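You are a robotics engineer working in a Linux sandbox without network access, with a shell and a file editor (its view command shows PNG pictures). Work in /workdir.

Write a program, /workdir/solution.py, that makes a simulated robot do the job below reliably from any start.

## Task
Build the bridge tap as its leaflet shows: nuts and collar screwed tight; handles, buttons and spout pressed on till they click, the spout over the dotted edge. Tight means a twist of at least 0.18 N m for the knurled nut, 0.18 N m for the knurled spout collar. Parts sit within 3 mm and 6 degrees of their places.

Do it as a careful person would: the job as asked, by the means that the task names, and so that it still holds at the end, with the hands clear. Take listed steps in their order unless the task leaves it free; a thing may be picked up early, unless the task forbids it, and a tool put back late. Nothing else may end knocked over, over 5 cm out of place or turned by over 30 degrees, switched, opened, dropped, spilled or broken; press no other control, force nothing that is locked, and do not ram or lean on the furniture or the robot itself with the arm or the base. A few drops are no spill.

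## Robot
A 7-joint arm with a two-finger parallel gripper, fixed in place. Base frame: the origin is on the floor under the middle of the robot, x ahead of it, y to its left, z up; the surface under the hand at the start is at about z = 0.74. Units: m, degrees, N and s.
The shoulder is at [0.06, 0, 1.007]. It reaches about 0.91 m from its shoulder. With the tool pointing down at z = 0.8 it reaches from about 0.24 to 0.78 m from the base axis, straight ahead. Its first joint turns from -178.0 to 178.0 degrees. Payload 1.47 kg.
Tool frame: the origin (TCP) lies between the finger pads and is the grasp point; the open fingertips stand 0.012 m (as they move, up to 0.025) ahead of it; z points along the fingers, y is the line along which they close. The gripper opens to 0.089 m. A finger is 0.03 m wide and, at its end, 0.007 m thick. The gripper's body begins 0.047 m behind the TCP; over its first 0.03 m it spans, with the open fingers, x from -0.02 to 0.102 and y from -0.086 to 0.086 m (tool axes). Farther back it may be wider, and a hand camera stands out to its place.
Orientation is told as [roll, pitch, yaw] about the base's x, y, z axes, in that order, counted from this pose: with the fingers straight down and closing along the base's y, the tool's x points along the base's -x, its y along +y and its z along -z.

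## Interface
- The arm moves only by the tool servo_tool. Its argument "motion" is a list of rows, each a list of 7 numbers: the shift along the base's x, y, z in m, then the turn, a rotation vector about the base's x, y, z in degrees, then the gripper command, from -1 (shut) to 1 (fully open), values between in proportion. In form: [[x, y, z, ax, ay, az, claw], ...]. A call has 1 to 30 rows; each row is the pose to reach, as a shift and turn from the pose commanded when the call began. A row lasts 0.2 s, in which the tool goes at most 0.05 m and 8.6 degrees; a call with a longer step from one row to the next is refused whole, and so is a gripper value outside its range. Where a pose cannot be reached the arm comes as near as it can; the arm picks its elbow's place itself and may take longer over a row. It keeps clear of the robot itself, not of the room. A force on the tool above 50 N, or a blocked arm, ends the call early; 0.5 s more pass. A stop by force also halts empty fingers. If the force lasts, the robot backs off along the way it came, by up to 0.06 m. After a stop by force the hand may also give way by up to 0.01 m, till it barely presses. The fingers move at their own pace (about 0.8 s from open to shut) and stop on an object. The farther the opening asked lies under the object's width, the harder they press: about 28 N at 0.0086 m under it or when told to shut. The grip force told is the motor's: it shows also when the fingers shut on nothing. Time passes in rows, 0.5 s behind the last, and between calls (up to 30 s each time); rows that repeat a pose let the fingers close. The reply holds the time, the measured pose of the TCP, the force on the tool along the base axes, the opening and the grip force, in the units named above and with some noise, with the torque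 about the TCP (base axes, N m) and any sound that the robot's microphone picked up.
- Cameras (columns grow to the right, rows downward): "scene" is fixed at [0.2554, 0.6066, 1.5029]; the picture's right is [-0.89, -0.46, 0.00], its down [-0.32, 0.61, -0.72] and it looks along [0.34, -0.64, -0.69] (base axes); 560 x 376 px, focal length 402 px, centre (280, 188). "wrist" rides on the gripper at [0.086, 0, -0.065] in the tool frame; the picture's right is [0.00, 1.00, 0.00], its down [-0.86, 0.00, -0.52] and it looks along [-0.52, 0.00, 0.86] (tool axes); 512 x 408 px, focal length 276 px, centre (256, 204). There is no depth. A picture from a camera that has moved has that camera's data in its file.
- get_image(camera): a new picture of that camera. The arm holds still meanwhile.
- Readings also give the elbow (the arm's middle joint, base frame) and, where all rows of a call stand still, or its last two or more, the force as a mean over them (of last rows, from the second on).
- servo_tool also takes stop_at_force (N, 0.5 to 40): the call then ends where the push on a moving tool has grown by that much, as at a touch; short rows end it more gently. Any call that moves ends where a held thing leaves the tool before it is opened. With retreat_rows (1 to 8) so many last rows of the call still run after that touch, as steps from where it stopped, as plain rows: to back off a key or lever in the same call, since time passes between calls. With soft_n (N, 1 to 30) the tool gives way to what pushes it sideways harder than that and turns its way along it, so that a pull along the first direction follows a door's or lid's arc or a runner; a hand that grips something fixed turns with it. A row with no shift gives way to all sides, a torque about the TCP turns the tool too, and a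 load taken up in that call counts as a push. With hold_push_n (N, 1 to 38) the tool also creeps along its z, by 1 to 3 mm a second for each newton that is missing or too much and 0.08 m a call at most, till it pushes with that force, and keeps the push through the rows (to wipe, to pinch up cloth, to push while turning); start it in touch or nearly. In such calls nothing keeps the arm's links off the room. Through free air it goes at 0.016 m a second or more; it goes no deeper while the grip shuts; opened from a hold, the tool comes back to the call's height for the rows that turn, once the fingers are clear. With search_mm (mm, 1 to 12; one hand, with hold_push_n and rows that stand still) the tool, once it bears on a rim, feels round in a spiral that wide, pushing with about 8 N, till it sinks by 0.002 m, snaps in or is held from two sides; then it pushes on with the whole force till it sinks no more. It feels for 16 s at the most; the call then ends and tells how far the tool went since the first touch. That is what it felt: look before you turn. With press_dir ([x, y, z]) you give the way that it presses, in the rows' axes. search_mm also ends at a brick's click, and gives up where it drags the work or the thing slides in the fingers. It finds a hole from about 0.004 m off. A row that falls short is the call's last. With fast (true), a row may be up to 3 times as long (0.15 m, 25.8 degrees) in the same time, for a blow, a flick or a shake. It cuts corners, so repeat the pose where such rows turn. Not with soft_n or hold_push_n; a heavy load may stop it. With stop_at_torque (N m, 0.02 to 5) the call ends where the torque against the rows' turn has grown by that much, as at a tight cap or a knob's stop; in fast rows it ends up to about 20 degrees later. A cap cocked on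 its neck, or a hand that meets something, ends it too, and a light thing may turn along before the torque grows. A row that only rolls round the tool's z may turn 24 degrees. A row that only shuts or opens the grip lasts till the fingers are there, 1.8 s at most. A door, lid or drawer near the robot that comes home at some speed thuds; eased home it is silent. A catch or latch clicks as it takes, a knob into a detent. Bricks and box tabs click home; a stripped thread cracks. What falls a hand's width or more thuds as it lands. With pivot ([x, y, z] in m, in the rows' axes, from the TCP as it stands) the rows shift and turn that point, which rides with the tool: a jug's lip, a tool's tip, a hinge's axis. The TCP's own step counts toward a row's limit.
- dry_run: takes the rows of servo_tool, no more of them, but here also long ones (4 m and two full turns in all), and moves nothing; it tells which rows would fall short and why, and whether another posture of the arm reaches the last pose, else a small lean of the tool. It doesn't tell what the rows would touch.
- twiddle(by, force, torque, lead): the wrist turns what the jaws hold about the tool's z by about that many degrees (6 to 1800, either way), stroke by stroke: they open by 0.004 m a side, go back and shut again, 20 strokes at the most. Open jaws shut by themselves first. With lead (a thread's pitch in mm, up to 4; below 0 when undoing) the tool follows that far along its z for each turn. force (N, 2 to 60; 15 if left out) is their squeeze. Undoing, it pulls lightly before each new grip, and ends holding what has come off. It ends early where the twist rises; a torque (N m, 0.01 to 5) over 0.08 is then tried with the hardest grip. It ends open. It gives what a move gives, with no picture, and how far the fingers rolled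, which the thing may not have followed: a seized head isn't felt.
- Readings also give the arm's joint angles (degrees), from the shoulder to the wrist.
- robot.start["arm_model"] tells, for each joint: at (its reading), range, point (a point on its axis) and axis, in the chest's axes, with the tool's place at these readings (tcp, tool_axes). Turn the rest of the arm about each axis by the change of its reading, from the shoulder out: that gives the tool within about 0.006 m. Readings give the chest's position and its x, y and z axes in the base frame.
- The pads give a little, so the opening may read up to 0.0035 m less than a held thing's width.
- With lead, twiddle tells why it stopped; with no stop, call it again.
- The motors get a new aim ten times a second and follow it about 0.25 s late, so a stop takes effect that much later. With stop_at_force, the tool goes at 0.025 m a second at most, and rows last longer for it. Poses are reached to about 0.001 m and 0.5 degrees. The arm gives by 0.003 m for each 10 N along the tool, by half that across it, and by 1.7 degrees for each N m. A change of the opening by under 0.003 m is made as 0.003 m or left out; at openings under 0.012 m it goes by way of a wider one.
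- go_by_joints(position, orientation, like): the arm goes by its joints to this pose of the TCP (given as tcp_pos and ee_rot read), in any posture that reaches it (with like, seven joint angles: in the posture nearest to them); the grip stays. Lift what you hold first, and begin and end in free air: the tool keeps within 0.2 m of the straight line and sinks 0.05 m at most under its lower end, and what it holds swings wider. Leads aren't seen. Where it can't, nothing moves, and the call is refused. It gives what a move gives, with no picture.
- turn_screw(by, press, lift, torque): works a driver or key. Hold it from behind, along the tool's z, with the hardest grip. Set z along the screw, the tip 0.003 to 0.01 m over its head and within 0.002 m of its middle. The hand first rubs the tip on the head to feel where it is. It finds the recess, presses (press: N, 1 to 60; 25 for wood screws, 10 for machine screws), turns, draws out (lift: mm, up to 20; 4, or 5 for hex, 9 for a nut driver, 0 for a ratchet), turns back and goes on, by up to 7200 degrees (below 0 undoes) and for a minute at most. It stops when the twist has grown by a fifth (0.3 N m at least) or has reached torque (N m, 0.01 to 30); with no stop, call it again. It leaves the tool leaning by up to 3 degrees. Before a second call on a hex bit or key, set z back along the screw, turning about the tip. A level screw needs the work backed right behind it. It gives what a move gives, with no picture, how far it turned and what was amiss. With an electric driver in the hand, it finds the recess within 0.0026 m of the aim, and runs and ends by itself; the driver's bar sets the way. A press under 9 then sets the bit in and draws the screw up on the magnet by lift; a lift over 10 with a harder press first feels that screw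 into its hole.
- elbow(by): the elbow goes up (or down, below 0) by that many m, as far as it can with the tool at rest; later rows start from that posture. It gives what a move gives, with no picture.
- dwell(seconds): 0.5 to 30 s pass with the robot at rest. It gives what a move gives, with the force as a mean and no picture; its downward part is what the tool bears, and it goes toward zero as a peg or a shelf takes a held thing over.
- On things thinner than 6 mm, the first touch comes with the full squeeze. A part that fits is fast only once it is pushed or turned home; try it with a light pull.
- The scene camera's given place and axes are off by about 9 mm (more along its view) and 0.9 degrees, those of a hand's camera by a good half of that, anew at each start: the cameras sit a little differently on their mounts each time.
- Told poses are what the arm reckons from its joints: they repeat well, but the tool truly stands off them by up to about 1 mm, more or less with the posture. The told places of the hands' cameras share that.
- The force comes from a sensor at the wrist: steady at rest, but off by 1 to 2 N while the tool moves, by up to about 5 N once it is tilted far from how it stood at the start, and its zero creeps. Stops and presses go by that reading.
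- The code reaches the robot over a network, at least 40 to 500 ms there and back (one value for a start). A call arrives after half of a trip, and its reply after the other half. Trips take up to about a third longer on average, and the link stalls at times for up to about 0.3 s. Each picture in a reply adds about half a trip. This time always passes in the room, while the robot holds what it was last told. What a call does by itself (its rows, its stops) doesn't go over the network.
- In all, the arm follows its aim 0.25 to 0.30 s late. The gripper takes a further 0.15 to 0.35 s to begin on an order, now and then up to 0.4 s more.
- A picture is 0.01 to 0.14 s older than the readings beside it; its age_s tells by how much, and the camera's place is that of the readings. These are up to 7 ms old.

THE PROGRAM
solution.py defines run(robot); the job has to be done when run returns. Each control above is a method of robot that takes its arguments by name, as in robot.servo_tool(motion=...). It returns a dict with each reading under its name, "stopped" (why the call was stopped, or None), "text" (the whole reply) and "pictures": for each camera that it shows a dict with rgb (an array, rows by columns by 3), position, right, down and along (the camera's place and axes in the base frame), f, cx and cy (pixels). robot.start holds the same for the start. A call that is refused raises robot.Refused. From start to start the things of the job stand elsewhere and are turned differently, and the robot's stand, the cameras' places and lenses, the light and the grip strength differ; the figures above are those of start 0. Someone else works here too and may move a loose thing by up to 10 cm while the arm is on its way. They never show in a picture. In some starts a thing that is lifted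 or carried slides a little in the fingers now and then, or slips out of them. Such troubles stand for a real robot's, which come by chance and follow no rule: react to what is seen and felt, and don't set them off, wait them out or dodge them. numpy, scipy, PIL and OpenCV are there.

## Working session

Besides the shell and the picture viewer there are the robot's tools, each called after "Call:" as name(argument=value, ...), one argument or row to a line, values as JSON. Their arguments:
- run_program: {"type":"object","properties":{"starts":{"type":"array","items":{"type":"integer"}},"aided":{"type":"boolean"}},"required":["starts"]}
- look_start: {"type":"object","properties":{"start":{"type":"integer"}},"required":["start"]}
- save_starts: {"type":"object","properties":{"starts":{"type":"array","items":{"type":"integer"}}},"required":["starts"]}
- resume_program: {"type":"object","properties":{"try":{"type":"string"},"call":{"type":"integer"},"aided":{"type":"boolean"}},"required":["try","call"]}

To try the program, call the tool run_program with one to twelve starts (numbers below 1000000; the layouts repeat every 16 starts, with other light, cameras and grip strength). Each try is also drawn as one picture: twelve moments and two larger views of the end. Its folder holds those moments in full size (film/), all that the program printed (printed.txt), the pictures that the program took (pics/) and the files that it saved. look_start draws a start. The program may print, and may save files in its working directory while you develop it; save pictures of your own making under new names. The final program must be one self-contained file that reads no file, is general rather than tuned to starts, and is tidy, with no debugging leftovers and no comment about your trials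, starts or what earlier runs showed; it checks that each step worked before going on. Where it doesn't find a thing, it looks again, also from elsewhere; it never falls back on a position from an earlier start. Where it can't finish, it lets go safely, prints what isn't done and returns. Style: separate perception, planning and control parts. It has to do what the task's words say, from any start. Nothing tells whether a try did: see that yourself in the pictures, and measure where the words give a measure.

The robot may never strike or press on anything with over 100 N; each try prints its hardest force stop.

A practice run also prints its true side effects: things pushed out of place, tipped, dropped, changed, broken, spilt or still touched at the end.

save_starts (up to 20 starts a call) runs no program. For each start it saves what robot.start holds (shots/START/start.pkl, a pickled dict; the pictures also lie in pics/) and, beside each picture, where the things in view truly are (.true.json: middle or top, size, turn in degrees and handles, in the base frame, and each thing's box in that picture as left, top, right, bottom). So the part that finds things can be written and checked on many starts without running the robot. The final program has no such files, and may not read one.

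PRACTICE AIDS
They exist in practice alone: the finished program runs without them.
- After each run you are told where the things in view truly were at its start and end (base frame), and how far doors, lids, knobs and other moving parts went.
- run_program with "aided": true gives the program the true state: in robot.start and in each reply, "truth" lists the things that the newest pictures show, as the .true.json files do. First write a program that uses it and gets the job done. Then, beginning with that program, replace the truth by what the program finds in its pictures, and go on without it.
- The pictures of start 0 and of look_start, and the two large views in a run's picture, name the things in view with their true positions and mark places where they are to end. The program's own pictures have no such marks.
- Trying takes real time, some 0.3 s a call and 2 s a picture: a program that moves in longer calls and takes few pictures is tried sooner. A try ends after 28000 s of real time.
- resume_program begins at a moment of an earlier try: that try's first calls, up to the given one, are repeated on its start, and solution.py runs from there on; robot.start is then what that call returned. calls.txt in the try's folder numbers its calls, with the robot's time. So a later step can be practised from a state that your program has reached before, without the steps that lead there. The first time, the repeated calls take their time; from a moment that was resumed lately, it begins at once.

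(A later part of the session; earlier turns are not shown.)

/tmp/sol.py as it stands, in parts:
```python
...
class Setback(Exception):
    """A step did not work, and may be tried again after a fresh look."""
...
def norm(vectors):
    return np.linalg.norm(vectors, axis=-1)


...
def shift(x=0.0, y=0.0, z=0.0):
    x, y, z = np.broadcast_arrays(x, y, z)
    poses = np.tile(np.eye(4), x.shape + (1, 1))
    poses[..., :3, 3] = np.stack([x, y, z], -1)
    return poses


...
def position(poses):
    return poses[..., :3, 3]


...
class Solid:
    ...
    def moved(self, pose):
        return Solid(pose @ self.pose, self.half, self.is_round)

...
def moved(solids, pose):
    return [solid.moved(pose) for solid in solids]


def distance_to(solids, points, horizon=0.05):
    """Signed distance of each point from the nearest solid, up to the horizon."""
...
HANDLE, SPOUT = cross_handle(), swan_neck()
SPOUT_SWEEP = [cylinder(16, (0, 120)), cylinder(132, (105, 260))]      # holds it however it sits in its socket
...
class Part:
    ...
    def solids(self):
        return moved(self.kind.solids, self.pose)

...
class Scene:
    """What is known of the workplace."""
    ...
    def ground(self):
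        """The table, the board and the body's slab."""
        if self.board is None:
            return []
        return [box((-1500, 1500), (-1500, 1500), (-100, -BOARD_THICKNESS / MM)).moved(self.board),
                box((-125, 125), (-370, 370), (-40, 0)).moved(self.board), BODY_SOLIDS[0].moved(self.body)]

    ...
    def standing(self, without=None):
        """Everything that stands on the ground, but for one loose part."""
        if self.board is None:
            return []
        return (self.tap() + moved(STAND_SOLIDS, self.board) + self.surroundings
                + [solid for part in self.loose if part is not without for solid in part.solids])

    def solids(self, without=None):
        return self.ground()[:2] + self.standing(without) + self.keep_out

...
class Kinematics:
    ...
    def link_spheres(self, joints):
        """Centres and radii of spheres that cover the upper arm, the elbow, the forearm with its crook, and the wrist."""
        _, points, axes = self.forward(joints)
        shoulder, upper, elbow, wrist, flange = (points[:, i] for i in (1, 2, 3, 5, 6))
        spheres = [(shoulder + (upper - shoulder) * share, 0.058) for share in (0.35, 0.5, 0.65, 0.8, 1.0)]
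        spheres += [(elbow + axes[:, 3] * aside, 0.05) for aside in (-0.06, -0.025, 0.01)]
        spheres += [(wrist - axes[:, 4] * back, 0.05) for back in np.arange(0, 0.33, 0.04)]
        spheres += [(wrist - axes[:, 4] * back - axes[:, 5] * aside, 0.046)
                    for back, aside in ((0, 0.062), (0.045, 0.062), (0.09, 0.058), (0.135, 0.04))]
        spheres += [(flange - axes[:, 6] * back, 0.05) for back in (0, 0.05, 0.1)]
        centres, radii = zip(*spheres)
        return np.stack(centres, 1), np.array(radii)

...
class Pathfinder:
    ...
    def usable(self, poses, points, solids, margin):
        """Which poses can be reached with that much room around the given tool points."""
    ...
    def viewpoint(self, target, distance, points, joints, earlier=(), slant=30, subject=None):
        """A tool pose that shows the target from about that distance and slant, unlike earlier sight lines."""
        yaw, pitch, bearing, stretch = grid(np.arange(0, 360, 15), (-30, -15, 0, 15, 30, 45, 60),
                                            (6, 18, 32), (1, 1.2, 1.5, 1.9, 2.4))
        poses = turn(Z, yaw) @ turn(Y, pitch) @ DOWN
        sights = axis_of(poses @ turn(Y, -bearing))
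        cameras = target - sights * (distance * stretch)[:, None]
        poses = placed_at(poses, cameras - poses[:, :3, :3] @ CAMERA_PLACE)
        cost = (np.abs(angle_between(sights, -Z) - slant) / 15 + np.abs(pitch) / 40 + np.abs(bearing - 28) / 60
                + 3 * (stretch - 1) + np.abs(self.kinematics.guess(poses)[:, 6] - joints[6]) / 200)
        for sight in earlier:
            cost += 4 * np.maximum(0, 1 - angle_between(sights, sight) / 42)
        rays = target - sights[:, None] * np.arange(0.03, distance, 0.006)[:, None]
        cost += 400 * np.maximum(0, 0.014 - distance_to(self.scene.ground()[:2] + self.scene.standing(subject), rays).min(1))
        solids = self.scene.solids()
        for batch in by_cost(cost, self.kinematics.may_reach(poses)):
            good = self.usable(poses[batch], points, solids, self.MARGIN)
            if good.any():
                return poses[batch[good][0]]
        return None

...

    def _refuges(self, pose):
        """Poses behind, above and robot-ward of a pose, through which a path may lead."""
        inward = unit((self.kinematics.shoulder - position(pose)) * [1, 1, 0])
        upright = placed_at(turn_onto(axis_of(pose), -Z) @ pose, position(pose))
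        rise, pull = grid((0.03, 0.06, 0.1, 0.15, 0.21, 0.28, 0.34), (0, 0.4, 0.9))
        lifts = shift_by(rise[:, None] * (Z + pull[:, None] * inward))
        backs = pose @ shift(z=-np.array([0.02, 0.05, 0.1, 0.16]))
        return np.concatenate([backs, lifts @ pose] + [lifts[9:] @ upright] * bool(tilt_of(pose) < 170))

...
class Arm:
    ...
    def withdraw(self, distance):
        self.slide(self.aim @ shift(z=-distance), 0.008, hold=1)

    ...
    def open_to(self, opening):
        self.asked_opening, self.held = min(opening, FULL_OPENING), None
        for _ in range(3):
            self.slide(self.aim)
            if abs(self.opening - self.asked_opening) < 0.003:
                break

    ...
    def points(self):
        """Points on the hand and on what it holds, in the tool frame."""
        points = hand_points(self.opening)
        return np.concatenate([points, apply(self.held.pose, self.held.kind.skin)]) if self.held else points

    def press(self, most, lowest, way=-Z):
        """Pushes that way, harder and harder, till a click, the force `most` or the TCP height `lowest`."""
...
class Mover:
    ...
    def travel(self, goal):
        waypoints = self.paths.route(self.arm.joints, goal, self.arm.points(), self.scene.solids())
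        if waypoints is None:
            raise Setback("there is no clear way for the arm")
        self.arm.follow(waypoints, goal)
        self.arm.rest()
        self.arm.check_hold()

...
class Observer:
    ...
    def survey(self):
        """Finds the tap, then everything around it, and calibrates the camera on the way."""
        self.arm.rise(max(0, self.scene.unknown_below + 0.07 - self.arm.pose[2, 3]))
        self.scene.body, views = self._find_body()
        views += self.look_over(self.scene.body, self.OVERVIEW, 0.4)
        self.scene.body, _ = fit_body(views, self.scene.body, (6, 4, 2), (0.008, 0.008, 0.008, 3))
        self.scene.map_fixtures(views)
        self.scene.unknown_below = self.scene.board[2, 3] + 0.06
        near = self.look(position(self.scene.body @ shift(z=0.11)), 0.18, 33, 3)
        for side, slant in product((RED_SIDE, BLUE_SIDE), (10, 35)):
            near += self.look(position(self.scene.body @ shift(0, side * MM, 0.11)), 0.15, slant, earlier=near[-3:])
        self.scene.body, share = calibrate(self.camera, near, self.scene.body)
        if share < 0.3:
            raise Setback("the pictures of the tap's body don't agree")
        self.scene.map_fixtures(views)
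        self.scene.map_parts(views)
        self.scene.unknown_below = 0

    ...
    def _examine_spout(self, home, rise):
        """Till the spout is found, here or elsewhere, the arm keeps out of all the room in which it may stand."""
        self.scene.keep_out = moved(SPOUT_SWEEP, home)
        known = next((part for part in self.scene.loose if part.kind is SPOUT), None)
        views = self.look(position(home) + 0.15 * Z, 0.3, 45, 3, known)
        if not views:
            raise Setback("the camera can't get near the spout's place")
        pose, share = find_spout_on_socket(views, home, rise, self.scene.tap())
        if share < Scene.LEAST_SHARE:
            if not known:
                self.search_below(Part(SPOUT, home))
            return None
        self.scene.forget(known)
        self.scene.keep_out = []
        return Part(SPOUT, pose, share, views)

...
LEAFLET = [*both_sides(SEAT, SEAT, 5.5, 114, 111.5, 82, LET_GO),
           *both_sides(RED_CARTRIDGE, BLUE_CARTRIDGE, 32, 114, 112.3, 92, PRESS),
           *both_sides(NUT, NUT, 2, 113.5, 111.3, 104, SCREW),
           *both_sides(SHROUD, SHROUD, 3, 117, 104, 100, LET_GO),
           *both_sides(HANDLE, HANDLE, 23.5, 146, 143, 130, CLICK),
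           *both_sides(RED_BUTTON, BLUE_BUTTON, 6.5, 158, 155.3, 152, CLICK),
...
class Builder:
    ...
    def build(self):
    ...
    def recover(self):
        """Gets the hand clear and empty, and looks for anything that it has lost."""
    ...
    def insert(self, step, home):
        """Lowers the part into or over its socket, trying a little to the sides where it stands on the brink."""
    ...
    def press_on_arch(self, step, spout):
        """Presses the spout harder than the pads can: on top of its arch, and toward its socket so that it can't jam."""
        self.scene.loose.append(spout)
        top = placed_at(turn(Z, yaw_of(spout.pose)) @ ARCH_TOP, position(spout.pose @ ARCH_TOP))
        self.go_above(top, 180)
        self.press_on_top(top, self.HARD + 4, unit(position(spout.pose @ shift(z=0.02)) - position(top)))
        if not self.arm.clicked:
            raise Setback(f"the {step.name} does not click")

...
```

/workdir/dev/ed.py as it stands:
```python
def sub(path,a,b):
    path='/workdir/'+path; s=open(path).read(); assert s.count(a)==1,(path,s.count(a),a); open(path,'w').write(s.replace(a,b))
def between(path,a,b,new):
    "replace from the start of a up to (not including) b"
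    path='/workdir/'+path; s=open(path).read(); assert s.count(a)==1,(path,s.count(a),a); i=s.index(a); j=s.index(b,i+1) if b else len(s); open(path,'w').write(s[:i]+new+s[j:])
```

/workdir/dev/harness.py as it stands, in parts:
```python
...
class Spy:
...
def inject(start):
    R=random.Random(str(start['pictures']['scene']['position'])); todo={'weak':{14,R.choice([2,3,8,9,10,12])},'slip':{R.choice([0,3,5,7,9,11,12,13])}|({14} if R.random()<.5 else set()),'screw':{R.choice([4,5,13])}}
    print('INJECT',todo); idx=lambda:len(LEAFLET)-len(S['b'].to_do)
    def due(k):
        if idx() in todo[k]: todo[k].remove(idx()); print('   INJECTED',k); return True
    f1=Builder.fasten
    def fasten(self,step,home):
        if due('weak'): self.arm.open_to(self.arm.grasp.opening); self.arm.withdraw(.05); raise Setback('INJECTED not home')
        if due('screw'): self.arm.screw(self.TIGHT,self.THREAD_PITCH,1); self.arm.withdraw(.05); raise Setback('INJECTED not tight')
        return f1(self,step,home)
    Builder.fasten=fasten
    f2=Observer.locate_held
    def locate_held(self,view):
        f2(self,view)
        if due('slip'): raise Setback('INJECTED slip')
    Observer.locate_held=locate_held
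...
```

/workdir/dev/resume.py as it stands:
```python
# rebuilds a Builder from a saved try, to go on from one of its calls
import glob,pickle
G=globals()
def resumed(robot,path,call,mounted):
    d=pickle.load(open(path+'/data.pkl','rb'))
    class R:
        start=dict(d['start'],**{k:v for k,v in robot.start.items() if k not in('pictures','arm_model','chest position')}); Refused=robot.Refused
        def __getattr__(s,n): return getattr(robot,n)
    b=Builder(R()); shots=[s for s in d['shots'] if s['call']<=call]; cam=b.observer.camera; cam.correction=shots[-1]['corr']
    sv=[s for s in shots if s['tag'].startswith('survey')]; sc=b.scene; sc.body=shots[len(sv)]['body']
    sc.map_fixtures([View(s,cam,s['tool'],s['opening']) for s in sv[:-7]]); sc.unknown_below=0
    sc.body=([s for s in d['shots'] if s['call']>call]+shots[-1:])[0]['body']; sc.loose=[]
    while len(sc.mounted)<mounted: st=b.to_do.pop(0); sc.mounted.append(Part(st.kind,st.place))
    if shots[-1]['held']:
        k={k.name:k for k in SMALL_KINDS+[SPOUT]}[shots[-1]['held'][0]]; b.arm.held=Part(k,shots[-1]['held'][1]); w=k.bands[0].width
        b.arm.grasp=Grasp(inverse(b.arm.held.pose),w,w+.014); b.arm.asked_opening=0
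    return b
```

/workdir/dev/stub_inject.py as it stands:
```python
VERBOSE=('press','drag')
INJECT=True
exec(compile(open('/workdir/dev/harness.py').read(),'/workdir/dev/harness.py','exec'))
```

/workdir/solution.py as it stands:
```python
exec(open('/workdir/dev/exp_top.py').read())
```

```bash
cd /workdir; cat > /tmp/e.py <<'E'
import sys; sys.path.insert(0,'/workdir/dev')
from ed import *
sub('src/50_kinematics.py','"""Centres and radii of spheres that cover the upper arm, the elbow, the forearm with its crook, and the wrist."""','"""Centres and radii of spheres that cover the upper arm, the elbow, the crooked forearm and the wrist."""')
sub('src/55_paths.py','''        cost += 400 * np.maximum(0, 0.014 - distance_to(self.scene.ground()[:2] + self.scene.standing(subject), rays).min(1))
''','''        hiding = self.scene.ground()[:2] + self.scene.standing(subject)
        cost += 400 * np.maximum(0, 0.014 - distance_to(hiding, rays).min(1))
''')
sub('src/90_job.py','''"""Presses the spout harder than the pads can: on top of its arch, and toward its socket so that it can't jam."""''','''"""Presses the spout harder than the pads can: on top of its arch, and toward its socket so it can't jam."""''')
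sub('src/80_observer.py','''        if share < 0.3:
            raise Setback("the pictures''','''        if share < 0.35:
            raise Setback("the pictures''')
sub('src/80_observer.py','''        if share < Scene.LEAST_SHARE:
            if not known:''','''        if share < 0.35:
            if not known:''')
E
python3 /tmp/e.py; python3 dev/build.py /tmp/sol.py
cat > dev/exp_top.py <<'E'
VERBOSE=('press',)
exec(compile(open('/workdir/dev/harness.py').read(),'/workdir/dev/harness.py','exec'))
exec(open('/workdir/dev/resume.py').read())
def run(robot):
    b=resumed(Spy(robot),'/workdir/runs/025_start96',1333,14); arm=b.arm; st=LEAFLET[14]
    arm.free_force=arm.force-Z; arm.press(10,0); b.begun=st
    arm.open_to(arm.grasp.opening); arm.withdraw(.05); b.recover(); b.build()
E
cat solution.py
```

```text
undefined set()
unused ['run', '_']
foreign attrs on own objects set()
2545 lines; long: 0
exec(open('/workdir/dev/exp_top.py').read())
```

Call:
resume_program(
  try="025_start96",
  call=1333,
  aided=true,
)

```text
start 96: the program crashed; ended at 2521 s after 103 calls; force stops 3, the hardest at 183 N; side effects: wt spout is still touched; picture: runs/029_start96/film.png
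truly, at the start (base frame, m): valve seat middle [0.549, 0.146, 0.757], turned -179.0 degrees; red tap cartridge middle [0.799, -0.166, 0.758], turned 110.0 degrees; valve shroud middle [0.545, 0.048, 0.765], turned 19.0 degrees; valve seat middle [0.727, -0.039, 0.757], turned -33.0 degrees; blue tap cartridge middle [0.589, 0.36, 0.752], turned 178.0 degrees; valve shroud middle [0.554, -0.292, 0.765], turned 172.0 degrees; spout bush middle [0.76, 0.092, 0.758], turned -122.0 degrees; knurled nut middle [0.674, 0.127, 0.758], turned 166.0 degrees; cross handle middle [0.645, 0.215, 0.766], turned -90.0 degrees; red index button middle [0.66, -0.416, 0.76], turned 18.0 degrees; knurled nut middle [0.535, -0.375, 0.758], turned -111.0 degrees; cross handle middle [0.669, -0.318, 0.766], turned 162.0 degrees; blue index button middle [0.563, 0.274, 0.76], turned -131.0 degrees; knurled spout collar middle [0.598, 0.135, 0.762], turned -175.0 degrees; swan neck spout middle [0.728, -0.315, 0.863], turned 0.0 degrees
truly, at the end (base frame, m): valve shroud middle [0.639, 0.04, 0.865], turned 102.0 degrees; valve shroud middle [0.64, -0.14, 0.865], turned -166.0 degrees; cross handle middle [0.64, 0.04, 0.896], turned -90.0 degrees; cross handle middle [0.64, -0.14, 0.896], turned 0.0 degrees; blue index button middle [0.64, -0.14, 0.912], turned -104.0 degrees; knurled spout collar middle [0.64, -0.05, 0.876], turned 160.0 degrees; swan neck spout middle [0.585, -0.052, 0.955], turned -88.0 degrees; tap body middle [0.64, -0.05, 0.814], turned -90.0 degrees; tap kit board middle [0.64, -0.05, 0.808], turned -90.0 degrees; tap leaflet middle [0.915, -0.025, 0.873], turned -91.0 degrees
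 arm was stopped on its way: the force on the tool passed its limit at 125 N (the readings are from after the stop); the commanded pose is now the measured one
   #103 go_by_joints the force on the tool passed its limit at 183 N (the readings are from after the stop); the commanded pose is now the measured one [] 
#103 2520s survey() !! the arm was stopped on its way: the force on the tool passed its limit at 183 N (the readings are from after the stop); the commanded pose is now the measured one | tcp [ 569.5  -70.4 1014.9] w88.8 F[-1.  1.  1.]
trying again, as the arm was stopped on its way: the force on the tool passed its limit at 183 N (the readings are from after the stop); the commanded pose is now the measured one
Traceback (most recent call last):
  File "/workdir/src/90_job.py", line 93, in keep_trying
    return action(*arguments)
  File "/workdir/dev/harness.py", line 74, in survey
    _survey(self); b=S['b']
    ~~~~~~~^^^^^^
  File "/workdir/dev/harness.py", line 25, in g
    try: r=f(self,*a,**k)
           ~^^^^^^^^^^^^^
  File "/workdir/src/80_observer.py", line 48, in survey
    near = self.look(position(self.scene.body @ shift(z=0.11)), 0.18, 33, 3)
  File "/workdir/src/80_observer.py", line 29, in look
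    self.mover.travel(tool)
    ~~~~~~~~~~~~~~~~~^^^^^^
  File "/workdir/src/70_control.py", line 188, in travel
    self.arm.follow(waypoints, goal)
    ~~~~~~~~~~~~~~~^^^^^^^^^^^^^^^^^
  File "/workdir/src/70_control.py", line 67, in follow
    raise Bump(f"the arm was stopped on its way: {self.reading['stopped']}")
<run_path>.Bump: the arm was stopped on its way: the force on the tool passed its limit at 183 N (the readings are from after the stop); the commanded pose is now the measured one

During handling of the above exception, another exception occurred:

Traceback (most recent call last):
  File "<string>", line 7, in run
  File "/workdir/src/90_job.py", line 81, in build
    self.keep_trying(self.observer.survey)
    ~~~~~~~~~~~~~~~~^^^^^^^^^^^^^^^^^^^^^^
  File "/workdir/src/90_job.py", line 95, in keep_trying
    self.note(setback)
    ~~~~~~~~~^^^^^^^^^
  File "/workdir/src/90_job.py", line 103, in note
    raise Unfinished("the arm keeps meeting something")
<run_path>.Unfinished: the arm keeps meeting something
```

```bash
cd /workdir; sed -i 's/b.recover(); b.build()/b.recover(); b.keep_trying(b.mount,st)/' dev/exp_top.py
```

```text
(no output)
```

Call:
resume_program(
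  try="025_start96",
  call=1333,
  aided=true,
)

```text
start 96: the program ran to its end; ended at 2447 s after 33 calls; force stops 0; side effects: none; picture: runs/030_start96/film.png
truly, at the start (base frame, m): valve seat middle [0.549, 0.146, 0.757], turned -179.0 degrees; red tap cartridge middle [0.799, -0.166, 0.758], turned 110.0 degrees; valve shroud middle [0.545, 0.048, 0.765], turned 19.0 degrees; valve seat middle [0.727, -0.039, 0.757], turned -33.0 degrees; blue tap cartridge middle [0.589, 0.36, 0.752], turned 178.0 degrees; valve shroud middle [0.554, -0.292, 0.765], turned 172.0 degrees; spout bush middle [0.76, 0.092, 0.758], turned -122.0 degrees; knurled nut middle [0.674, 0.127, 0.758], turned 166.0 degrees; cross handle middle [0.645, 0.215, 0.766], turned -90.0 degrees; red index button middle [0.66, -0.416, 0.76], turned 18.0 degrees; knurled nut middle [0.535, -0.375, 0.758], turned -111.0 degrees; cross handle middle [0.669, -0.318, 0.766], turned 162.0 degrees; blue index button middle [0.563, 0.274, 0.76], turned -131.0 degrees; knurled spout collar middle [0.598, 0.135, 0.762], turned -175.0 degrees; swan neck spout middle [0.728, -0.315, 0.863], turned 0.0 degrees
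truly, at the end (base frame, m): valve shroud middle [0.64, 0.039, 0.865], turned 101.0 degrees; valve shroud middle [0.64, -0.14, 0.865], turned -166.0 degrees; cross handle middle [0.64, 0.04, 0.896], turned -90.0 degrees; red index button middle [0.64, 0.04, 0.912], turned 64.0 degrees; cross handle middle [0.64, -0.14, 0.896], turned 0.0 degrees; blue index button middle [0.64, -0.14, 0.912], turned -104.0 degrees; knurled spout collar middle [0.64, -0.05, 0.876], turned 160.0 degrees; swan neck spout middle [0.585, -0.051, 0.955], turned -90.0 degrees; tap body middle [0.64, -0.05, 0.814], turned -90.0 degrees; tap kit board middle [0.64, -0.05, 0.808], turned -90.0 degrees; tap leaflet middle [0.915, -0.025, 0.873], turned -91.0 degrees
       press tcp [639.9 -69.5 959.3] w20.0 F[-1.  1.  7.] [-0.06, -0.21, -0.1]
       press tcp [639.7 -69.6 959.2] w20.0 F[-1.  1.  8.] [-0.03, -0.22, -0.11]
       press tcp [639.7 -69.7 959.2] w20.0 F[-1.  1. 10.] [-0.01, -0.2, -0.11]
       press tcp [639.7 -69.5 959.4] w20.0 F[-1.  1.  0.] [-0.16, -0.16, -0.09]
#4 2398s press(10, 0) ->  tcp [639.7 -69.5 959.4] w20.0 F[-1.  1.  0.]
#8 2405s examine(spout, [640.1 -49.1 847.3] t0 y-180, 0.0440) !! the camera can't get near the spout's place | tcp [ 640.7 -134.2 1022.6] w42.4 F[-1.  1.  0.]
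trying again, as the camera can't get near the spout's place
#9 2407s examine(spout, [640.1 -49.1 847.3] t0 y-180, 0.0440) !! the camera can't get near the spout's place | tcp [ 640.7 -134.1 1022.6] w50.4 F[-1.  1. -0.]
trying again, as the camera can't get near the spout's place
#22 2426s examine(spout, [640.1 -49.1 847.3] t0 y-180, 0.0440) -> <spout [581.3 -49.5 951.5] tilt 3 e1> 
#29 2440s feel_down(0.0350) -> True tcp [ 574.9  -49.3 1084.2] w0.0 F[-1.  1.  0.]
       press tcp [ 575.   -49.7 1083.7] w0.0 F[-3.  1.  7.] [-0.16, -0.11, 0.04]
   #31 servo_tool None ['heard: snap'] 
       press tcp [ 578.2  -50.1 1083.8] w0.0 F[ 3.  0. 12.] [-0.23, -0.35, 0.03]
       press tcp [ 576.1  -49.5 1084.8] w0.0 F[-1.  1.  3.] [-0.17, -0.16, 0.03]
#32 2445s press(43, 1.0688, [ 319.4   -3.3 -947.6]) ->  tcp [ 576.1  -49.5 1084.8] w0.0 F[-1.  1.  3.]
#33 2446s press_on_top([ 575.4  -49.2 1060.5] t0 y-90, 43, [ 319.4   -3.3 -947.6]) -> -0.0000 
#33 2446s press_on_arch(spout (middle), <spout [581.3 -49.5 951.5] tilt 3 e1>) ->
```

```bash
cd /workdir; cat > /tmp/e.py <<'E'
import sys; sys.path.insert(0,'/workdir/dev')
from ed import *
sub('src/55_paths.py','''    def _refuges(self, pose):''','''    def refuge(self, pose, points, solids):
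        """The pose itself if it is clear of the solids, else the nearest one behind or above it that is; or None."""
        poses = np.concatenate([[pose], self._refuges(pose)])
        poses = poses[self.usable(poses, points, solids, 0.005)]
        return min(poses, key=lambda other: norm(position(other) - position(pose)), default=None)

    def _refuges(self, pose):''')
sub('src/80_observer.py','''        self.scene.keep_out = moved(SPOUT_SWEEP, home)
''','''        sweep = moved(SPOUT_SWEEP, home)
        self.scene.keep_out = moved(SPOUT.solids, home) + moved(SPOUT.solids, home @ shift(z=rise))
        refuge = self.paths.refuge(self.arm.pose, self.arm.points(), self.scene.solids() + sweep)
        if refuge is None:
            raise Setback("the hand can't get away from the spout's place")
        self.mover.travel(refuge)
        self.scene.keep_out = sweep
''')
E
python3 /tmp/e.py; python3 dev/build.py /tmp/sol.py
```

```text
undefined set()
unused ['_', 'run']
foreign attrs on own objects set()
2557 lines; long: 0
```

Call:
resume_program(
  try="025_start96",
  call=1333,
  aided=true,
)

```text
start 96: the program ran to its end; ended at 2445 s after 33 calls; force stops 0; side effects: none; picture: runs/031_start96/film.png
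truly, at the start (base frame, m): valve seat middle [0.549, 0.146, 0.757], turned -179.0 degrees; red tap cartridge middle [0.799, -0.166, 0.758], turned 110.0 degrees; valve shroud middle [0.545, 0.048, 0.765], turned 19.0 degrees; valve seat middle [0.727, -0.039, 0.757], turned -33.0 degrees; blue tap cartridge middle [0.589, 0.36, 0.752], turned 178.0 degrees; valve shroud middle [0.554, -0.292, 0.765], turned 172.0 degrees; spout bush middle [0.76, 0.092, 0.758], turned -122.0 degrees; knurled nut middle [0.674, 0.127, 0.758], turned 166.0 degrees; cross handle middle [0.645, 0.215, 0.766], turned -90.0 degrees; red index button middle [0.66, -0.416, 0.76], turned 18.0 degrees; knurled nut middle [0.535, -0.375, 0.758], turned -111.0 degrees; cross handle middle [0.669, -0.318, 0.766], turned 162.0 degrees; blue index button middle [0.563, 0.274, 0.76], turned -131.0 degrees; knurled spout collar middle [0.598, 0.135, 0.762], turned -175.0 degrees; swan neck spout middle [0.728, -0.315, 0.863], turned 0.0 degrees
truly, at the end (base frame, m): valve shroud middle [0.64, 0.039, 0.865], turned 101.0 degrees; valve shroud middle [0.64, -0.14, 0.865], turned -166.0 degrees; cross handle middle [0.64, 0.04, 0.896], turned -90.0 degrees; red index button middle [0.64, 0.04, 0.912], turned 64.0 degrees; cross handle middle [0.64, -0.14, 0.896], turned 0.0 degrees; blue index button middle [0.64, -0.14, 0.912], turned -104.0 degrees; knurled spout collar middle [0.64, -0.05, 0.876], turned 160.0 degrees; swan neck spout middle [0.585, -0.051, 0.955], turned -90.0 degrees; tap body middle [0.64, -0.05, 0.814], turned -90.0 degrees; tap kit board middle [0.64, -0.05, 0.808], turned -90.0 degrees; tap leaflet middle [0.915, -0.025, 0.873], turned -91.0 degrees
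       press tcp [639.9 -69.5 959.3] w20.0 F[-1.  1.  7.] [-0.06, -0.21, -0.11]
       press tcp [639.8 -69.5 959.2] w20.0 F[-1.  1.  8.] [-0.05, -0.21, -0.11]
       press tcp [639.8 -69.6 959.2] w20.0 F[-1.  1. 10.] [-0.02, -0.2, -0.1]
       press tcp [639.7 -69.4 959.4] w20.0 F[-1.  1.  0.] [-0.16, -0.16, -0.09]
#4 2398s press(10, 0) ->  tcp [639.7 -69.4 959.4] w20.0 F[-1.  1.  0.]
#22 2423s examine(spout, [640.1 -49.1 847.3] t0 y-180, 0.0440) -> <spout [581.6 -49.7 951.4] tilt 3 e1> 
#29 2438s feel_down(0.0350) -> True tcp [ 575.9  -48.9 1084.4] w0.0 F[-1.  1.  0.]
       press tcp [ 575.9  -49.2 1083.6] w0.0 F[-3.  1.  8.] [-0.18, -0.12, 0.03]
   #31 servo_tool None ['heard: snap'] 
       press tcp [ 578.9  -49.7 1084. ] w0.0 F[-1.  0. 13.] [-0.17, -0.18, 0.05]
       press tcp [ 576.7  -49.7 1084.8] w0.0 F[-0.  1.  2.] [-0.21, -0.23, 0.03]
#32 2443s press(43, 1.0687, [ 319.6   -2.4 -947.6]) ->  tcp [ 576.7  -49.7 1084.8] w0.0 F[-0.  1.  2.]
#33 2444s press_on_top([ 575.6  -49.4 1060.4] t0 y-90, 43, [ 319.6   -2.4 -947.6]) -> 0.0001 
#33 2444s press_on_arch(spout (middle), <spout [581.6 -49.7 951.4] tilt 3 e1>) ->
```

```bash
cd /workdir; sed -i "s/todo={'weak':{14,R.choice(\[2,3,8,9,10,12\])}/todo={'weak':{R.choice([14,-1]),R.choice([2,3,8,9,10,12])}/" dev/harness.py; grep -c "R.choice(\[14,-1\])" dev/harness.py; cp dev/stub_inject.py solution.py; rm -rf /tmp/src_bak031; cp -r src /tmp/src_bak031; df -h /workdir | tail -1
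```

```text
1
/dev/vda        252G  7.9G   74G  10% /
```

Call:
run_program(
  starts=[122,129,134,131,130,127,132,135],
  aided=true,
)

```text
start 122: the program ran to its end; ended at 2727 s after 1339 calls; force stops 0; side effects: none; picture: runs/032_start122/film.png
truly, at the start (base frame, m): valve seat middle [0.548, -0.073, 0.757], turned 24.0 degrees; red tap cartridge middle [0.619, 0.408, 0.779], turned -13.0 degrees; valve shroud middle [0.708, 0.138, 0.765], turned -88.0 degrees; valve seat middle [0.505, 0.348, 0.757], turned 129.0 degrees; blue tap cartridge middle [0.782, 0.042, 0.752], turned 92.0 degrees; valve shroud middle [0.691, 0.387, 0.765], turned 107.0 degrees; spout bush middle [0.499, -0.025, 0.758], turned -137.0 degrees; knurled nut middle [0.742, -0.126, 0.755], turned -79.0 degrees; cross handle middle [0.654, -0.061, 0.766], turned -84.0 degrees; red index button middle [0.561, 0.519, 0.76], turned -119.0 degrees; knurled nut middle [0.719, 0.547, 0.758], turned -151.0 degrees; cross handle middle [0.605, 0.465, 0.766], turned 90.0 degrees; blue index button middle [0.741, -0.179, 0.748], turned -23.0 degrees; knurled spout collar middle [0.603, -0.13, 0.762], turned 120.0 degrees; swan neck spout middle [0.522, 0.465, 0.863], turned 180.0 degrees; tap body middle [0.61, 0.2, 0.814], turned 90.0 degrees
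truly, at the end (base frame, m): valve shroud middle [0.611, 0.109, 0.865], turned -85.0 degrees; valve shroud middle [0.611, 0.29, 0.865], turned -38.0 degrees; spout bush middle [0.61, 0.199, 0.877], turned -124.0 degrees; cross handle middle [0.61, 0.11, 0.896], turned 0.0 degrees; red index button middle [0.61, 0.11, 0.912], turned -44.0 degrees; cross handle middle [0.61, 0.29, 0.896], turned 89.0 degrees; blue index button middle [0.61, 0.29, 0.912], turned 24.0 degrees; knurled spout collar middle [0.603, -0.13, 0.762], turned 120.0 degrees; swan neck spout middle [0.511, -0.242, 0.752], turned -117.0 degrees
mounted 13 retries 12 ['stopped, as too many tries went wrong; not done: spout collar (middle), spout (middle)']  t2726 rss623

start 129: the program ran to its end; ended at 2282 s after 1138 calls; force stops 0; side effects: none; picture: runs/032_start129/film.png
truly, at the start (base frame, m): valve seat middle [0.546, -0.067, 0.757], turned 135.0 degrees; red tap cartridge middle [0.801, -0.084, 0.76], turned -45.0 degrees; valve shroud middle [0.502, 0.252, 0.761], turned 147.0 degrees; valve seat middle [0.739, -0.002, 0.757], turned -97.0 degrees; blue tap cartridge middle [0.674, 0.223, 0.779], turned -4.0 degrees; valve shroud middle [0.567, -0.321, 0.765], turned 23.0 degrees; spout bush middle [0.762, 0.099, 0.758], turned -126.0 degrees; knurled nut middle [0.518, 0.047, 0.758], turned 59.0 degrees; cross handle middle [0.644, 0.31, 0.766], turned -142.0 degrees; red index button middle [0.686, -0.41, 0.76], turned -68.0 degrees; knurled nut middle [0.568, -0.403, 0.758], turned 93.0 degrees; cross handle middle [0.606, -0.242, 0.766], turned 64.0 degrees; blue index button middle [0.517, 0.108, 0.76], turned -165.0 degrees; knurled spout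 collar middle [0.725, 0.225, 0.762], turned -90.0 degrees; swan neck spout middle [0.728, -0.315, 0.863], turned 0.0 degrees
truly, at the end (base frame, m): valve shroud middle [0.64, 0.04, 0.865], turned 176.0 degrees; valve shroud middle [0.64, -0.141, 0.865], turned 33.0 degrees; cross handle middle [0.64, -0.14, 0.896], turned 180.0 degrees; red index button middle [0.64, 0.04, 0.912], turned -74.0 degrees; cross handle middle [0.64, 0.04, 0.896], turned 91.0 degrees; blue index button middle [0.64, -0.14, 0.912], turned 86.0 degrees; knurled spout collar middle [0.64, -0.05, 0.876], turned -68.0 degrees; swan neck spout middle [0.585, -0.047, 0.955], turned -93.0 degrees; tap body middle [0.64, -0.05, 0.814], turned -90.0 degrees; tap kit board middle [0.64, -0.05, 0.808], turned -90.0 degrees; tap leaflet middle [0.913, -0.048, 0.873], turned -93.0 degrees
mounted 15 retries 5 []  t2282 rss637

start 134: the program did not end by itself; ended at 1301 s after 695 calls; force stops 0; side effects: none; picture: runs/032_start134/film.png
truly, at the start (base frame, m): valve seat middle [0.682, 0.141, 0.757], turned -106.0 degrees; red tap cartridge middle [0.566, -0.268, 0.779], turned -157.0 degrees; valve shroud middle [0.529, 0.05, 0.765], turned 45.0 degrees; blue tap cartridge middle [0.518, 0.178, 0.779], turned 134.0 degrees; valve shroud middle [0.789, -0.111, 0.753], turned 5.0 degrees; spout bush middle [0.738, 0.206, 0.758], turned 135.0 degrees; knurled nut middle [0.509, 0.269, 0.756], turned -8.0 degrees; cross handle middle [0.516, -0.054, 0.766], turned -69.0 degrees; red index button middle [0.544, -0.378, 0.76], turned -36.0 degrees; knurled nut middle [0.603, -0.426, 0.756], turned -44.0 degrees; cross handle middle [0.645, -0.315,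 0.766], turned -90.0 degrees; blue index button middle [0.605, 0.114, 0.76], turned -71.0 degrees; knurled spout collar middle [0.64, 0.332, 0.757], turned -133.0 degrees; swan neck spout middle [0.728, -0.315, 0.863], turned 0.0 degrees; tap body middle [0.64, -0.05, 0.814], turned -90.0 degrees; tap kit board middle [0.64, -0.05, 0.808], turned -90.0 degrees
truly, at the end (base frame, m): red tap cartridge middle [0.64, 0.04, 0.871], turned -124.0 degrees; valve shroud middle [0.529, 0.05, 0.765], turned 45.0 degrees; blue tap cartridge middle [0.64, -0.141, 0.871], turned 32.0 degrees; valve shroud middle [0.789, -0.111, 0.753], turned 5.0 degrees; spout bush middle [0.738, 0.206, 0.758], turned 135.0 degrees; knurled nut middle [0.64, 0.04, 0.862], turned 169.0 degrees; cross handle middle [0.516, -0.054, 0.766], turned -69.0 degrees; red index button middle [0.544, -0.378, 0.76], turned -36.0 degrees; knurled nut middle [0.64, -0.14, 0.862], turned -136.0 degrees; cross handle middle [0.645, -0.315, 0.766], turned -90.0 degrees; blue index button middle [0.605, 0.114, 0.76], turned -71.0 degrees; swan neck spout middle [0.728, -0.315, 0.863], turned 0.0 degrees; tap body middle [0.64, -0.05, 0.814], turned -90.0 degrees; tap kit board middle [0.64, -0.05, 0.808], turned -90.0 degrees; tap leaflet middle [0.931, -0.05, 0.873], turned -90.0 degrees

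start 131: the program ran to its end; ended at 4448 s after 2358 calls; force stops 0; side effects: none; picture: runs/032_start131/film.png
truly, at the start (base frame, m): valve seat middle [0.575, 0.159, 0.757], turned 147.0 degrees; valve shroud middle [0.525, -0.138, 0.765], turned -104.0 degrees; valve seat middle [0.687, -0.345, 0.757], turned -177.0 degrees; blue tap cartridge middle [0.47, 0.127, 0.752], turned 90.0 degrees; valve shroud middle [0.564, -0.229, 0.765], turned 149.0 degrees; spout bush middle [0.785, 0.208, 0.746], turned 34.0 degrees; knurled nut middle [0.507, 0.249, 0.755], turned -79.0 degrees; cross handle middle [0.651, 0.183, 0.766], turned -15.0 degrees; red index button middle [0.593, -0.417, 0.76], turned 92.0 degrees; knurled nut middle [0.509, -0.398, 0.756], turned -51.0 degrees; cross handle middle [0.585, -0.308, 0.766], turned 76.0 degrees; blue index button middle [0.66, 0.285, 0.76], turned -90.0 degrees; knurled spout collar middle [0.576, 0.345, 0.757], turned -4.0 degrees; swan neck spout middle [0.728, -0.315, 0.863], turned 0.0 degrees; tap body middle [0.64, -0.05, 0.814], turned -90.0 degrees
truly, at the end (base frame, m): valve shroud middle [0.64, 0.04, 0.865], turned -81.0 degrees; valve shroud middle [0.64, -0.14, 0.865], turned 164.0 degrees; cross handle middle [0.64, 0.04, 0.896], turned 1.0 degrees; cross handle middle [0.64, -0.14, 0.896], turned 90.0 degrees; blue index button middle [0.64, -0.14, 0.912], turned -122.0 degrees; knurled spout collar middle [0.64, -0.05, 0.876], turned 108.0 degrees; swan neck spout middle [0.585, -0.05, 0.955], turned -90.0 degrees; tap body middle [0.64, -0.05, 0.814], turned -90.0 degrees; tap kit board middle [0.64, -0.05, 0.808], turned -90.0 degrees; tap leaflet middle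 [0.916, -0.131, 0.873], turned -96.0 degrees
mounted 15 retries 7 []  t4447 rss942

start 130: the program ran to its end; ended at 2552 s after 1206 calls; force stops 0; side effects: none; picture: runs/032_start130/film.png
truly, at the start (base frame, m): valve seat middle [0.597, 0.212, 0.757], turned -136.0 degrees; red tap cartridge middle [0.579, -0.286, 0.779], turned 89.0 degrees; valve shroud middle [0.624, 0.13, 0.765], turned -162.0 degrees; valve seat middle [0.597, -0.222, 0.757], turned 11.0 degrees; blue tap cartridge middle [0.519, 0.242, 0.779], turned -178.0 degrees; valve shroud middle [0.734, -0.059, 0.765], turned -180.0 degrees; spout bush middle [0.788, 0.125, 0.746], turned -120.0 degrees; knurled nut middle [0.566, 0.305, 0.758], turned -5.0 degrees; cross handle middle [0.646, 0.279, 0.766], turned 145.0 degrees; red index button middle [0.524, -0.34, 0.76], turned -29.0 degrees; knurled nut middle [0.533, -0.032, 0.758], turned 142.0 degrees; cross handle middle [0.645, -0.315, 0.766], turned -90.0 degrees; blue index button middle [0.518, 0.107, 0.76], turned -29.0 degrees; knurled spout collar middle [0.528, 0.177, 0.762], turned 130.0 degrees; swan neck spout middle [0.728, -0.315, 0.863], turned 0.0 degrees; tap body middle [0.64, -0.05, 0.814], turned -90.0 degrees
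truly, at the end (base frame, m): valve shroud middle [0.641, 0.04, 0.865], turned 180.0 degrees; valve shroud middle [0.641, -0.141, 0.865], turned 172.0 degrees; cross handle middle [0.64, 0.04, 0.896], turned 90.0 degrees; red index button middle [0.64, 0.04, 0.912], turned 6.0 degrees; cross handle middle [0.64, -0.14, 0.896], turned -90.0 degrees; knurled spout collar middle [0.64, -0.05, 0.876], turned 105.0 degrees; swan neck spout middle [0.585, -0.05, 0.955], turned -90.0 degrees; tap body middle [0.64, -0.05, 0.814], turned -90.0 degrees; tap kit board middle [0.64, -0.05, 0.808], turned -90.0 degrees; tap leaflet middle [0.928, 0.035, 0.873], turned -87.0 degrees
mounted 15 retries 8 []  t2552 rss645

start 127: the simulator could not run this start; take another

start 132: the program ran to its end; ended at 4520 s after 2224 calls; force stops 0; side effects: none; picture: runs/032_start132/film.png
truly, at the start (base frame, m): valve seat middle [0.656, 0.022, 0.757], turned 91.0 degrees; red tap cartridge middle [0.754, -0.218, 0.779], turned 99.0 degrees; valve shroud middle [0.522, -0.097, 0.765], turned -89.0 degrees; valve seat middle [0.571, -0.415, 0.757], turned -34.0 degrees; blue tap cartridge middle [0.609, 0.062, 0.779], turned -90.0 degrees; valve shroud middle [0.63, -0.316, 0.765], turned 85.0 degrees; spout bush middle [0.714, 0.063, 0.758], turned 115.0 degrees; knurled nut middle [0.528, 0.174, 0.758], turned 105.0 degrees; cross handle middle [0.536, 0.024, 0.766], turned -19.0 degrees; red index button middle [0.527, -0.266, 0.76], turned -59.0 degrees; knurled nut middle [0.54, -0.516, 0.758], turned -67.0 degrees; cross handle middle [0.782, -0.291, 0.757], turned 53.0 degrees; blue index button middle [0.611, 0.259, 0.748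], turned 87.0 degrees; knurled spout collar middle [0.725, 0.125, 0.762], turned -90.0 degrees; swan neck spout middle [0.728, -0.415, 0.863], turned 0.0 degrees
truly, at the end (base frame, m): valve shroud middle [0.641, -0.06, 0.865], turned -90.0 degrees; valve shroud middle [0.641, -0.241, 0.865], turned -108.0 degrees; cross handle middle [0.64, -0.06, 0.896], turned -92.0 degrees; cross handle middle [0.64, -0.24, 0.896], turned 0.0 degrees; blue index button middle [0.64, -0.24, 0.912], turned -9.0 degrees; knurled spout collar middle [0.64, -0.15, 0.876], turned 72.0 degrees; swan neck spout middle [0.585, -0.15, 0.955], turned -90.0 degrees; tap body middle [0.64, -0.15, 0.814], turned -90.0 degrees; tap kit board middle [0.64, -0.15, 0.808], turned -90.0 degrees
mounted 15 retries 13 []  t4520 rss813

start 135: the program ran to its end; ended at 4705 s after 2169 calls; force stops 0; side effects: none; picture: runs/032_start135/film.png
truly, at the start (base frame, m): valve seat middle [0.476, -0.268, 0.757], turned 83.0 degrees; red tap cartridge middle [0.273, -0.605, 0.779], turned 24.0 degrees; valve shroud middle [0.537, -0.346, 0.765], turned -72.0 degrees; valve seat middle [0.34, -0.63, 0.757], turned -39.0 degrees; blue tap cartridge middle [0.655, -0.132, 0.752], turned 136.0 degrees; valve shroud middle [0.559, -0.521, 0.765], turned -34.0 degrees; spout bush middle [0.575, -0.452, 0.758], turned -110.0 degrees; knurled nut middle [0.584, -0.209, 0.758], turned 135.0 degrees; cross handle middle [0.608, -0.304, 0.766], turned -135.0 degrees; red index button middle [0.232, -0.447, 0.748], turned -166.0 degrees; knurled nut middle [0.13, -0.732, 0.756], turned 109.0 degrees; cross handle middle [0.233, -0.679, 0.766], turned -135.0 degrees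; blue index button middle [0.525, -0.138, 0.748], turned -11.0 degrees; knurled spout collar middle [0.672, -0.354, 0.762], turned -135.0 degrees; swan neck spout middle [0.292, -0.738, 0.863], turned -45.0 degrees; tap body middle [0.417, -0.488, 0.814], turned -135.0 degrees
truly, at the end (base frame, m): valve shroud middle [0.353, -0.552, 0.865], turned -103.0 degrees; valve shroud middle [0.481, -0.424, 0.865], turned 1.0 degrees; cross handle middle [0.481, -0.424, 0.896], turned -137.0 degrees; red index button middle [0.481, -0.424, 0.912], turned 121.0 degrees; cross handle middle [0.354, -0.551, 0.896], turned -44.0 degrees; blue index button middle [0.354, -0.551, 0.912], turned 59.0 degrees; knurled spout collar middle [0.417, -0.488, 0.876], turned -159.0 degrees; swan neck spout middle [0.378, -0.449, 0.955], turned -135.0 degrees; tap body middle [0.417, -0.488, 0.814], turned -135.0 degrees; tap kit board middle [0.417, -0.488, 0.808], turned -135.0 degrees; tap leaflet middle [0.624, -0.676, 0.873], turned -134.0 degrees
mounted 15 retries 5 []  t4704 rss868
```

```bash
cd /workdir; ls -d runs/032*; for s in 122 134; do echo == $s; ls runs/032_start$s; cat runs/032_start$s/printed.txt | tail -5; grep -n "^trying\|^mounted\|INJECT" runs/032_start$s/log.txt | cut -c1-150; done; tail -3 runs/032_start134/calls.txt | cut -c1-300; tail -8 runs/032_start134/log.txt | cut -c1-250
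```

```text
runs/032_start122
runs/032_start127
runs/032_start129
runs/032_start130
runs/032_start131
runs/032_start132
runs/032_start134
runs/032_start135
== 122
calls.txt
data.pkl
film
film.png
log.txt
pics
printed.txt
solution.py
mounted 13 retries 12 ['stopped, as too many tries went wrong; not done: spout collar (middle), spout (middle)']  t2726 rss623
1:INJECT {'weak': {2, -1}, 'slip': {3}, 'screw': {5}}
16:mounted: valve seat (red side)
30:mounted: valve seat (blue side)
39:   INJECTED weak
40:trying again, as INJECTED not home
71:mounted: red cartridge (red side)
83:   INJECTED slip
84:#334 635s hover_over(blue cartridge (blue side)) !! INJECTED slip | tcp [610.1 289.5 963.1] w8.0 F[-1.  0. -1.]
85:trying again, as INJECTED slip
121:mounted: blue cartridge (blue side)
139:mounted: knurled nut (red side)
192:   INJECTED screw
194:trying again, as INJECTED not tight
203:mounted: knurled nut (blue side)
218:mounted: valve shroud (red side)
244:mounted: valve shroud (blue side)
264:mounted: cross handle (red side)
287:mounted: cross handle (blue side)
295:trying again, as there is no clear way for the arm
326:mounted: red button (red side)
341:mounted: blue button (blue side)
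373:mounted: spout bush (middle)
381:trying again, as a straight move fell short: out of reach
387:trying again, as a straight move fell short: out of reach
391:trying again, as a straight move fell short: out of reach
397:trying again, as a straight move fell short: out of reach
403:trying again, as a straight move fell short: out of reach
407:trying again, as a straight move fell short: out of reach
413:trying again, as a straight move fell short: out of reach
419:trying again, as a straight move fell short: out of reach
== 134
calls.txt
film
film.png
log.txt
pics
printed.txt
solution.py
1:INJECT {'weak': {10, -1}, 'slip': {3}, 'screw': {4}}
20:mounted: valve seat (red side)
34:mounted: valve seat (blue side)
68:mounted: red cartridge (red side)
74:   INJECTED slip
75:#309 503s hover_over(blue cartridge (blue side)) !! INJECTED slip | tcp [ 640.  -141.   962.7] w8.1 F[-0. -0. -1.]
76:trying again, as INJECTED slip
116:mounted: blue cartridge (blue side)
131:   INJECTED screw
133:trying again, as INJECTED not tight
142:mounted: knurled nut (red side)
150:trying again, as a straight move fell short: stopped in row 8: the held thing left the tool; the commanded pose is now the measured one
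151:trying again, as the knurled nut is not in the fingers as it should be
176:mounted: knurled nut (blue side)
693 1299.8 s go_by_joints
694 1301.0 s servo_tool
695 1301.1 s get_image
    locate_held [0. 0. 0. 0. 0. 0.] ref [-0.3 -0.  -0.2]  TRUE  d[0.7 0.7 0.6] tilt 0 yaw -124.0
    locate_body [0.2 0.2 0.  0.  0.  0. ]
#663 1159s hover_over(knurled nut (blue side)) -> [ 640.2 -140.5  881.9] t180 y-90 
#669 1170s feel_down(0.0135, 0.0015) -> True tcp [ 640.1 -140.2  886.1] w36.9 F[-0. -1.  0.]
   #673 twiddle the twist at the wrist rose to the torque asked for [] 1.0
#673 1274s screw(0.2600, 1.5000, 8) -> True tcp [ 640.4 -139.8  881.1] w55.2 F[-1. -1. -0.]
#681 1283s examine(knurled nut, [ 640.2 -140.5  855.6] t0 y-0, 0.0135) -> <knurled nut [ 640.2 -140.3  861.9] tilt 1 e125> 
mounted: knurled nut (blue side)
```

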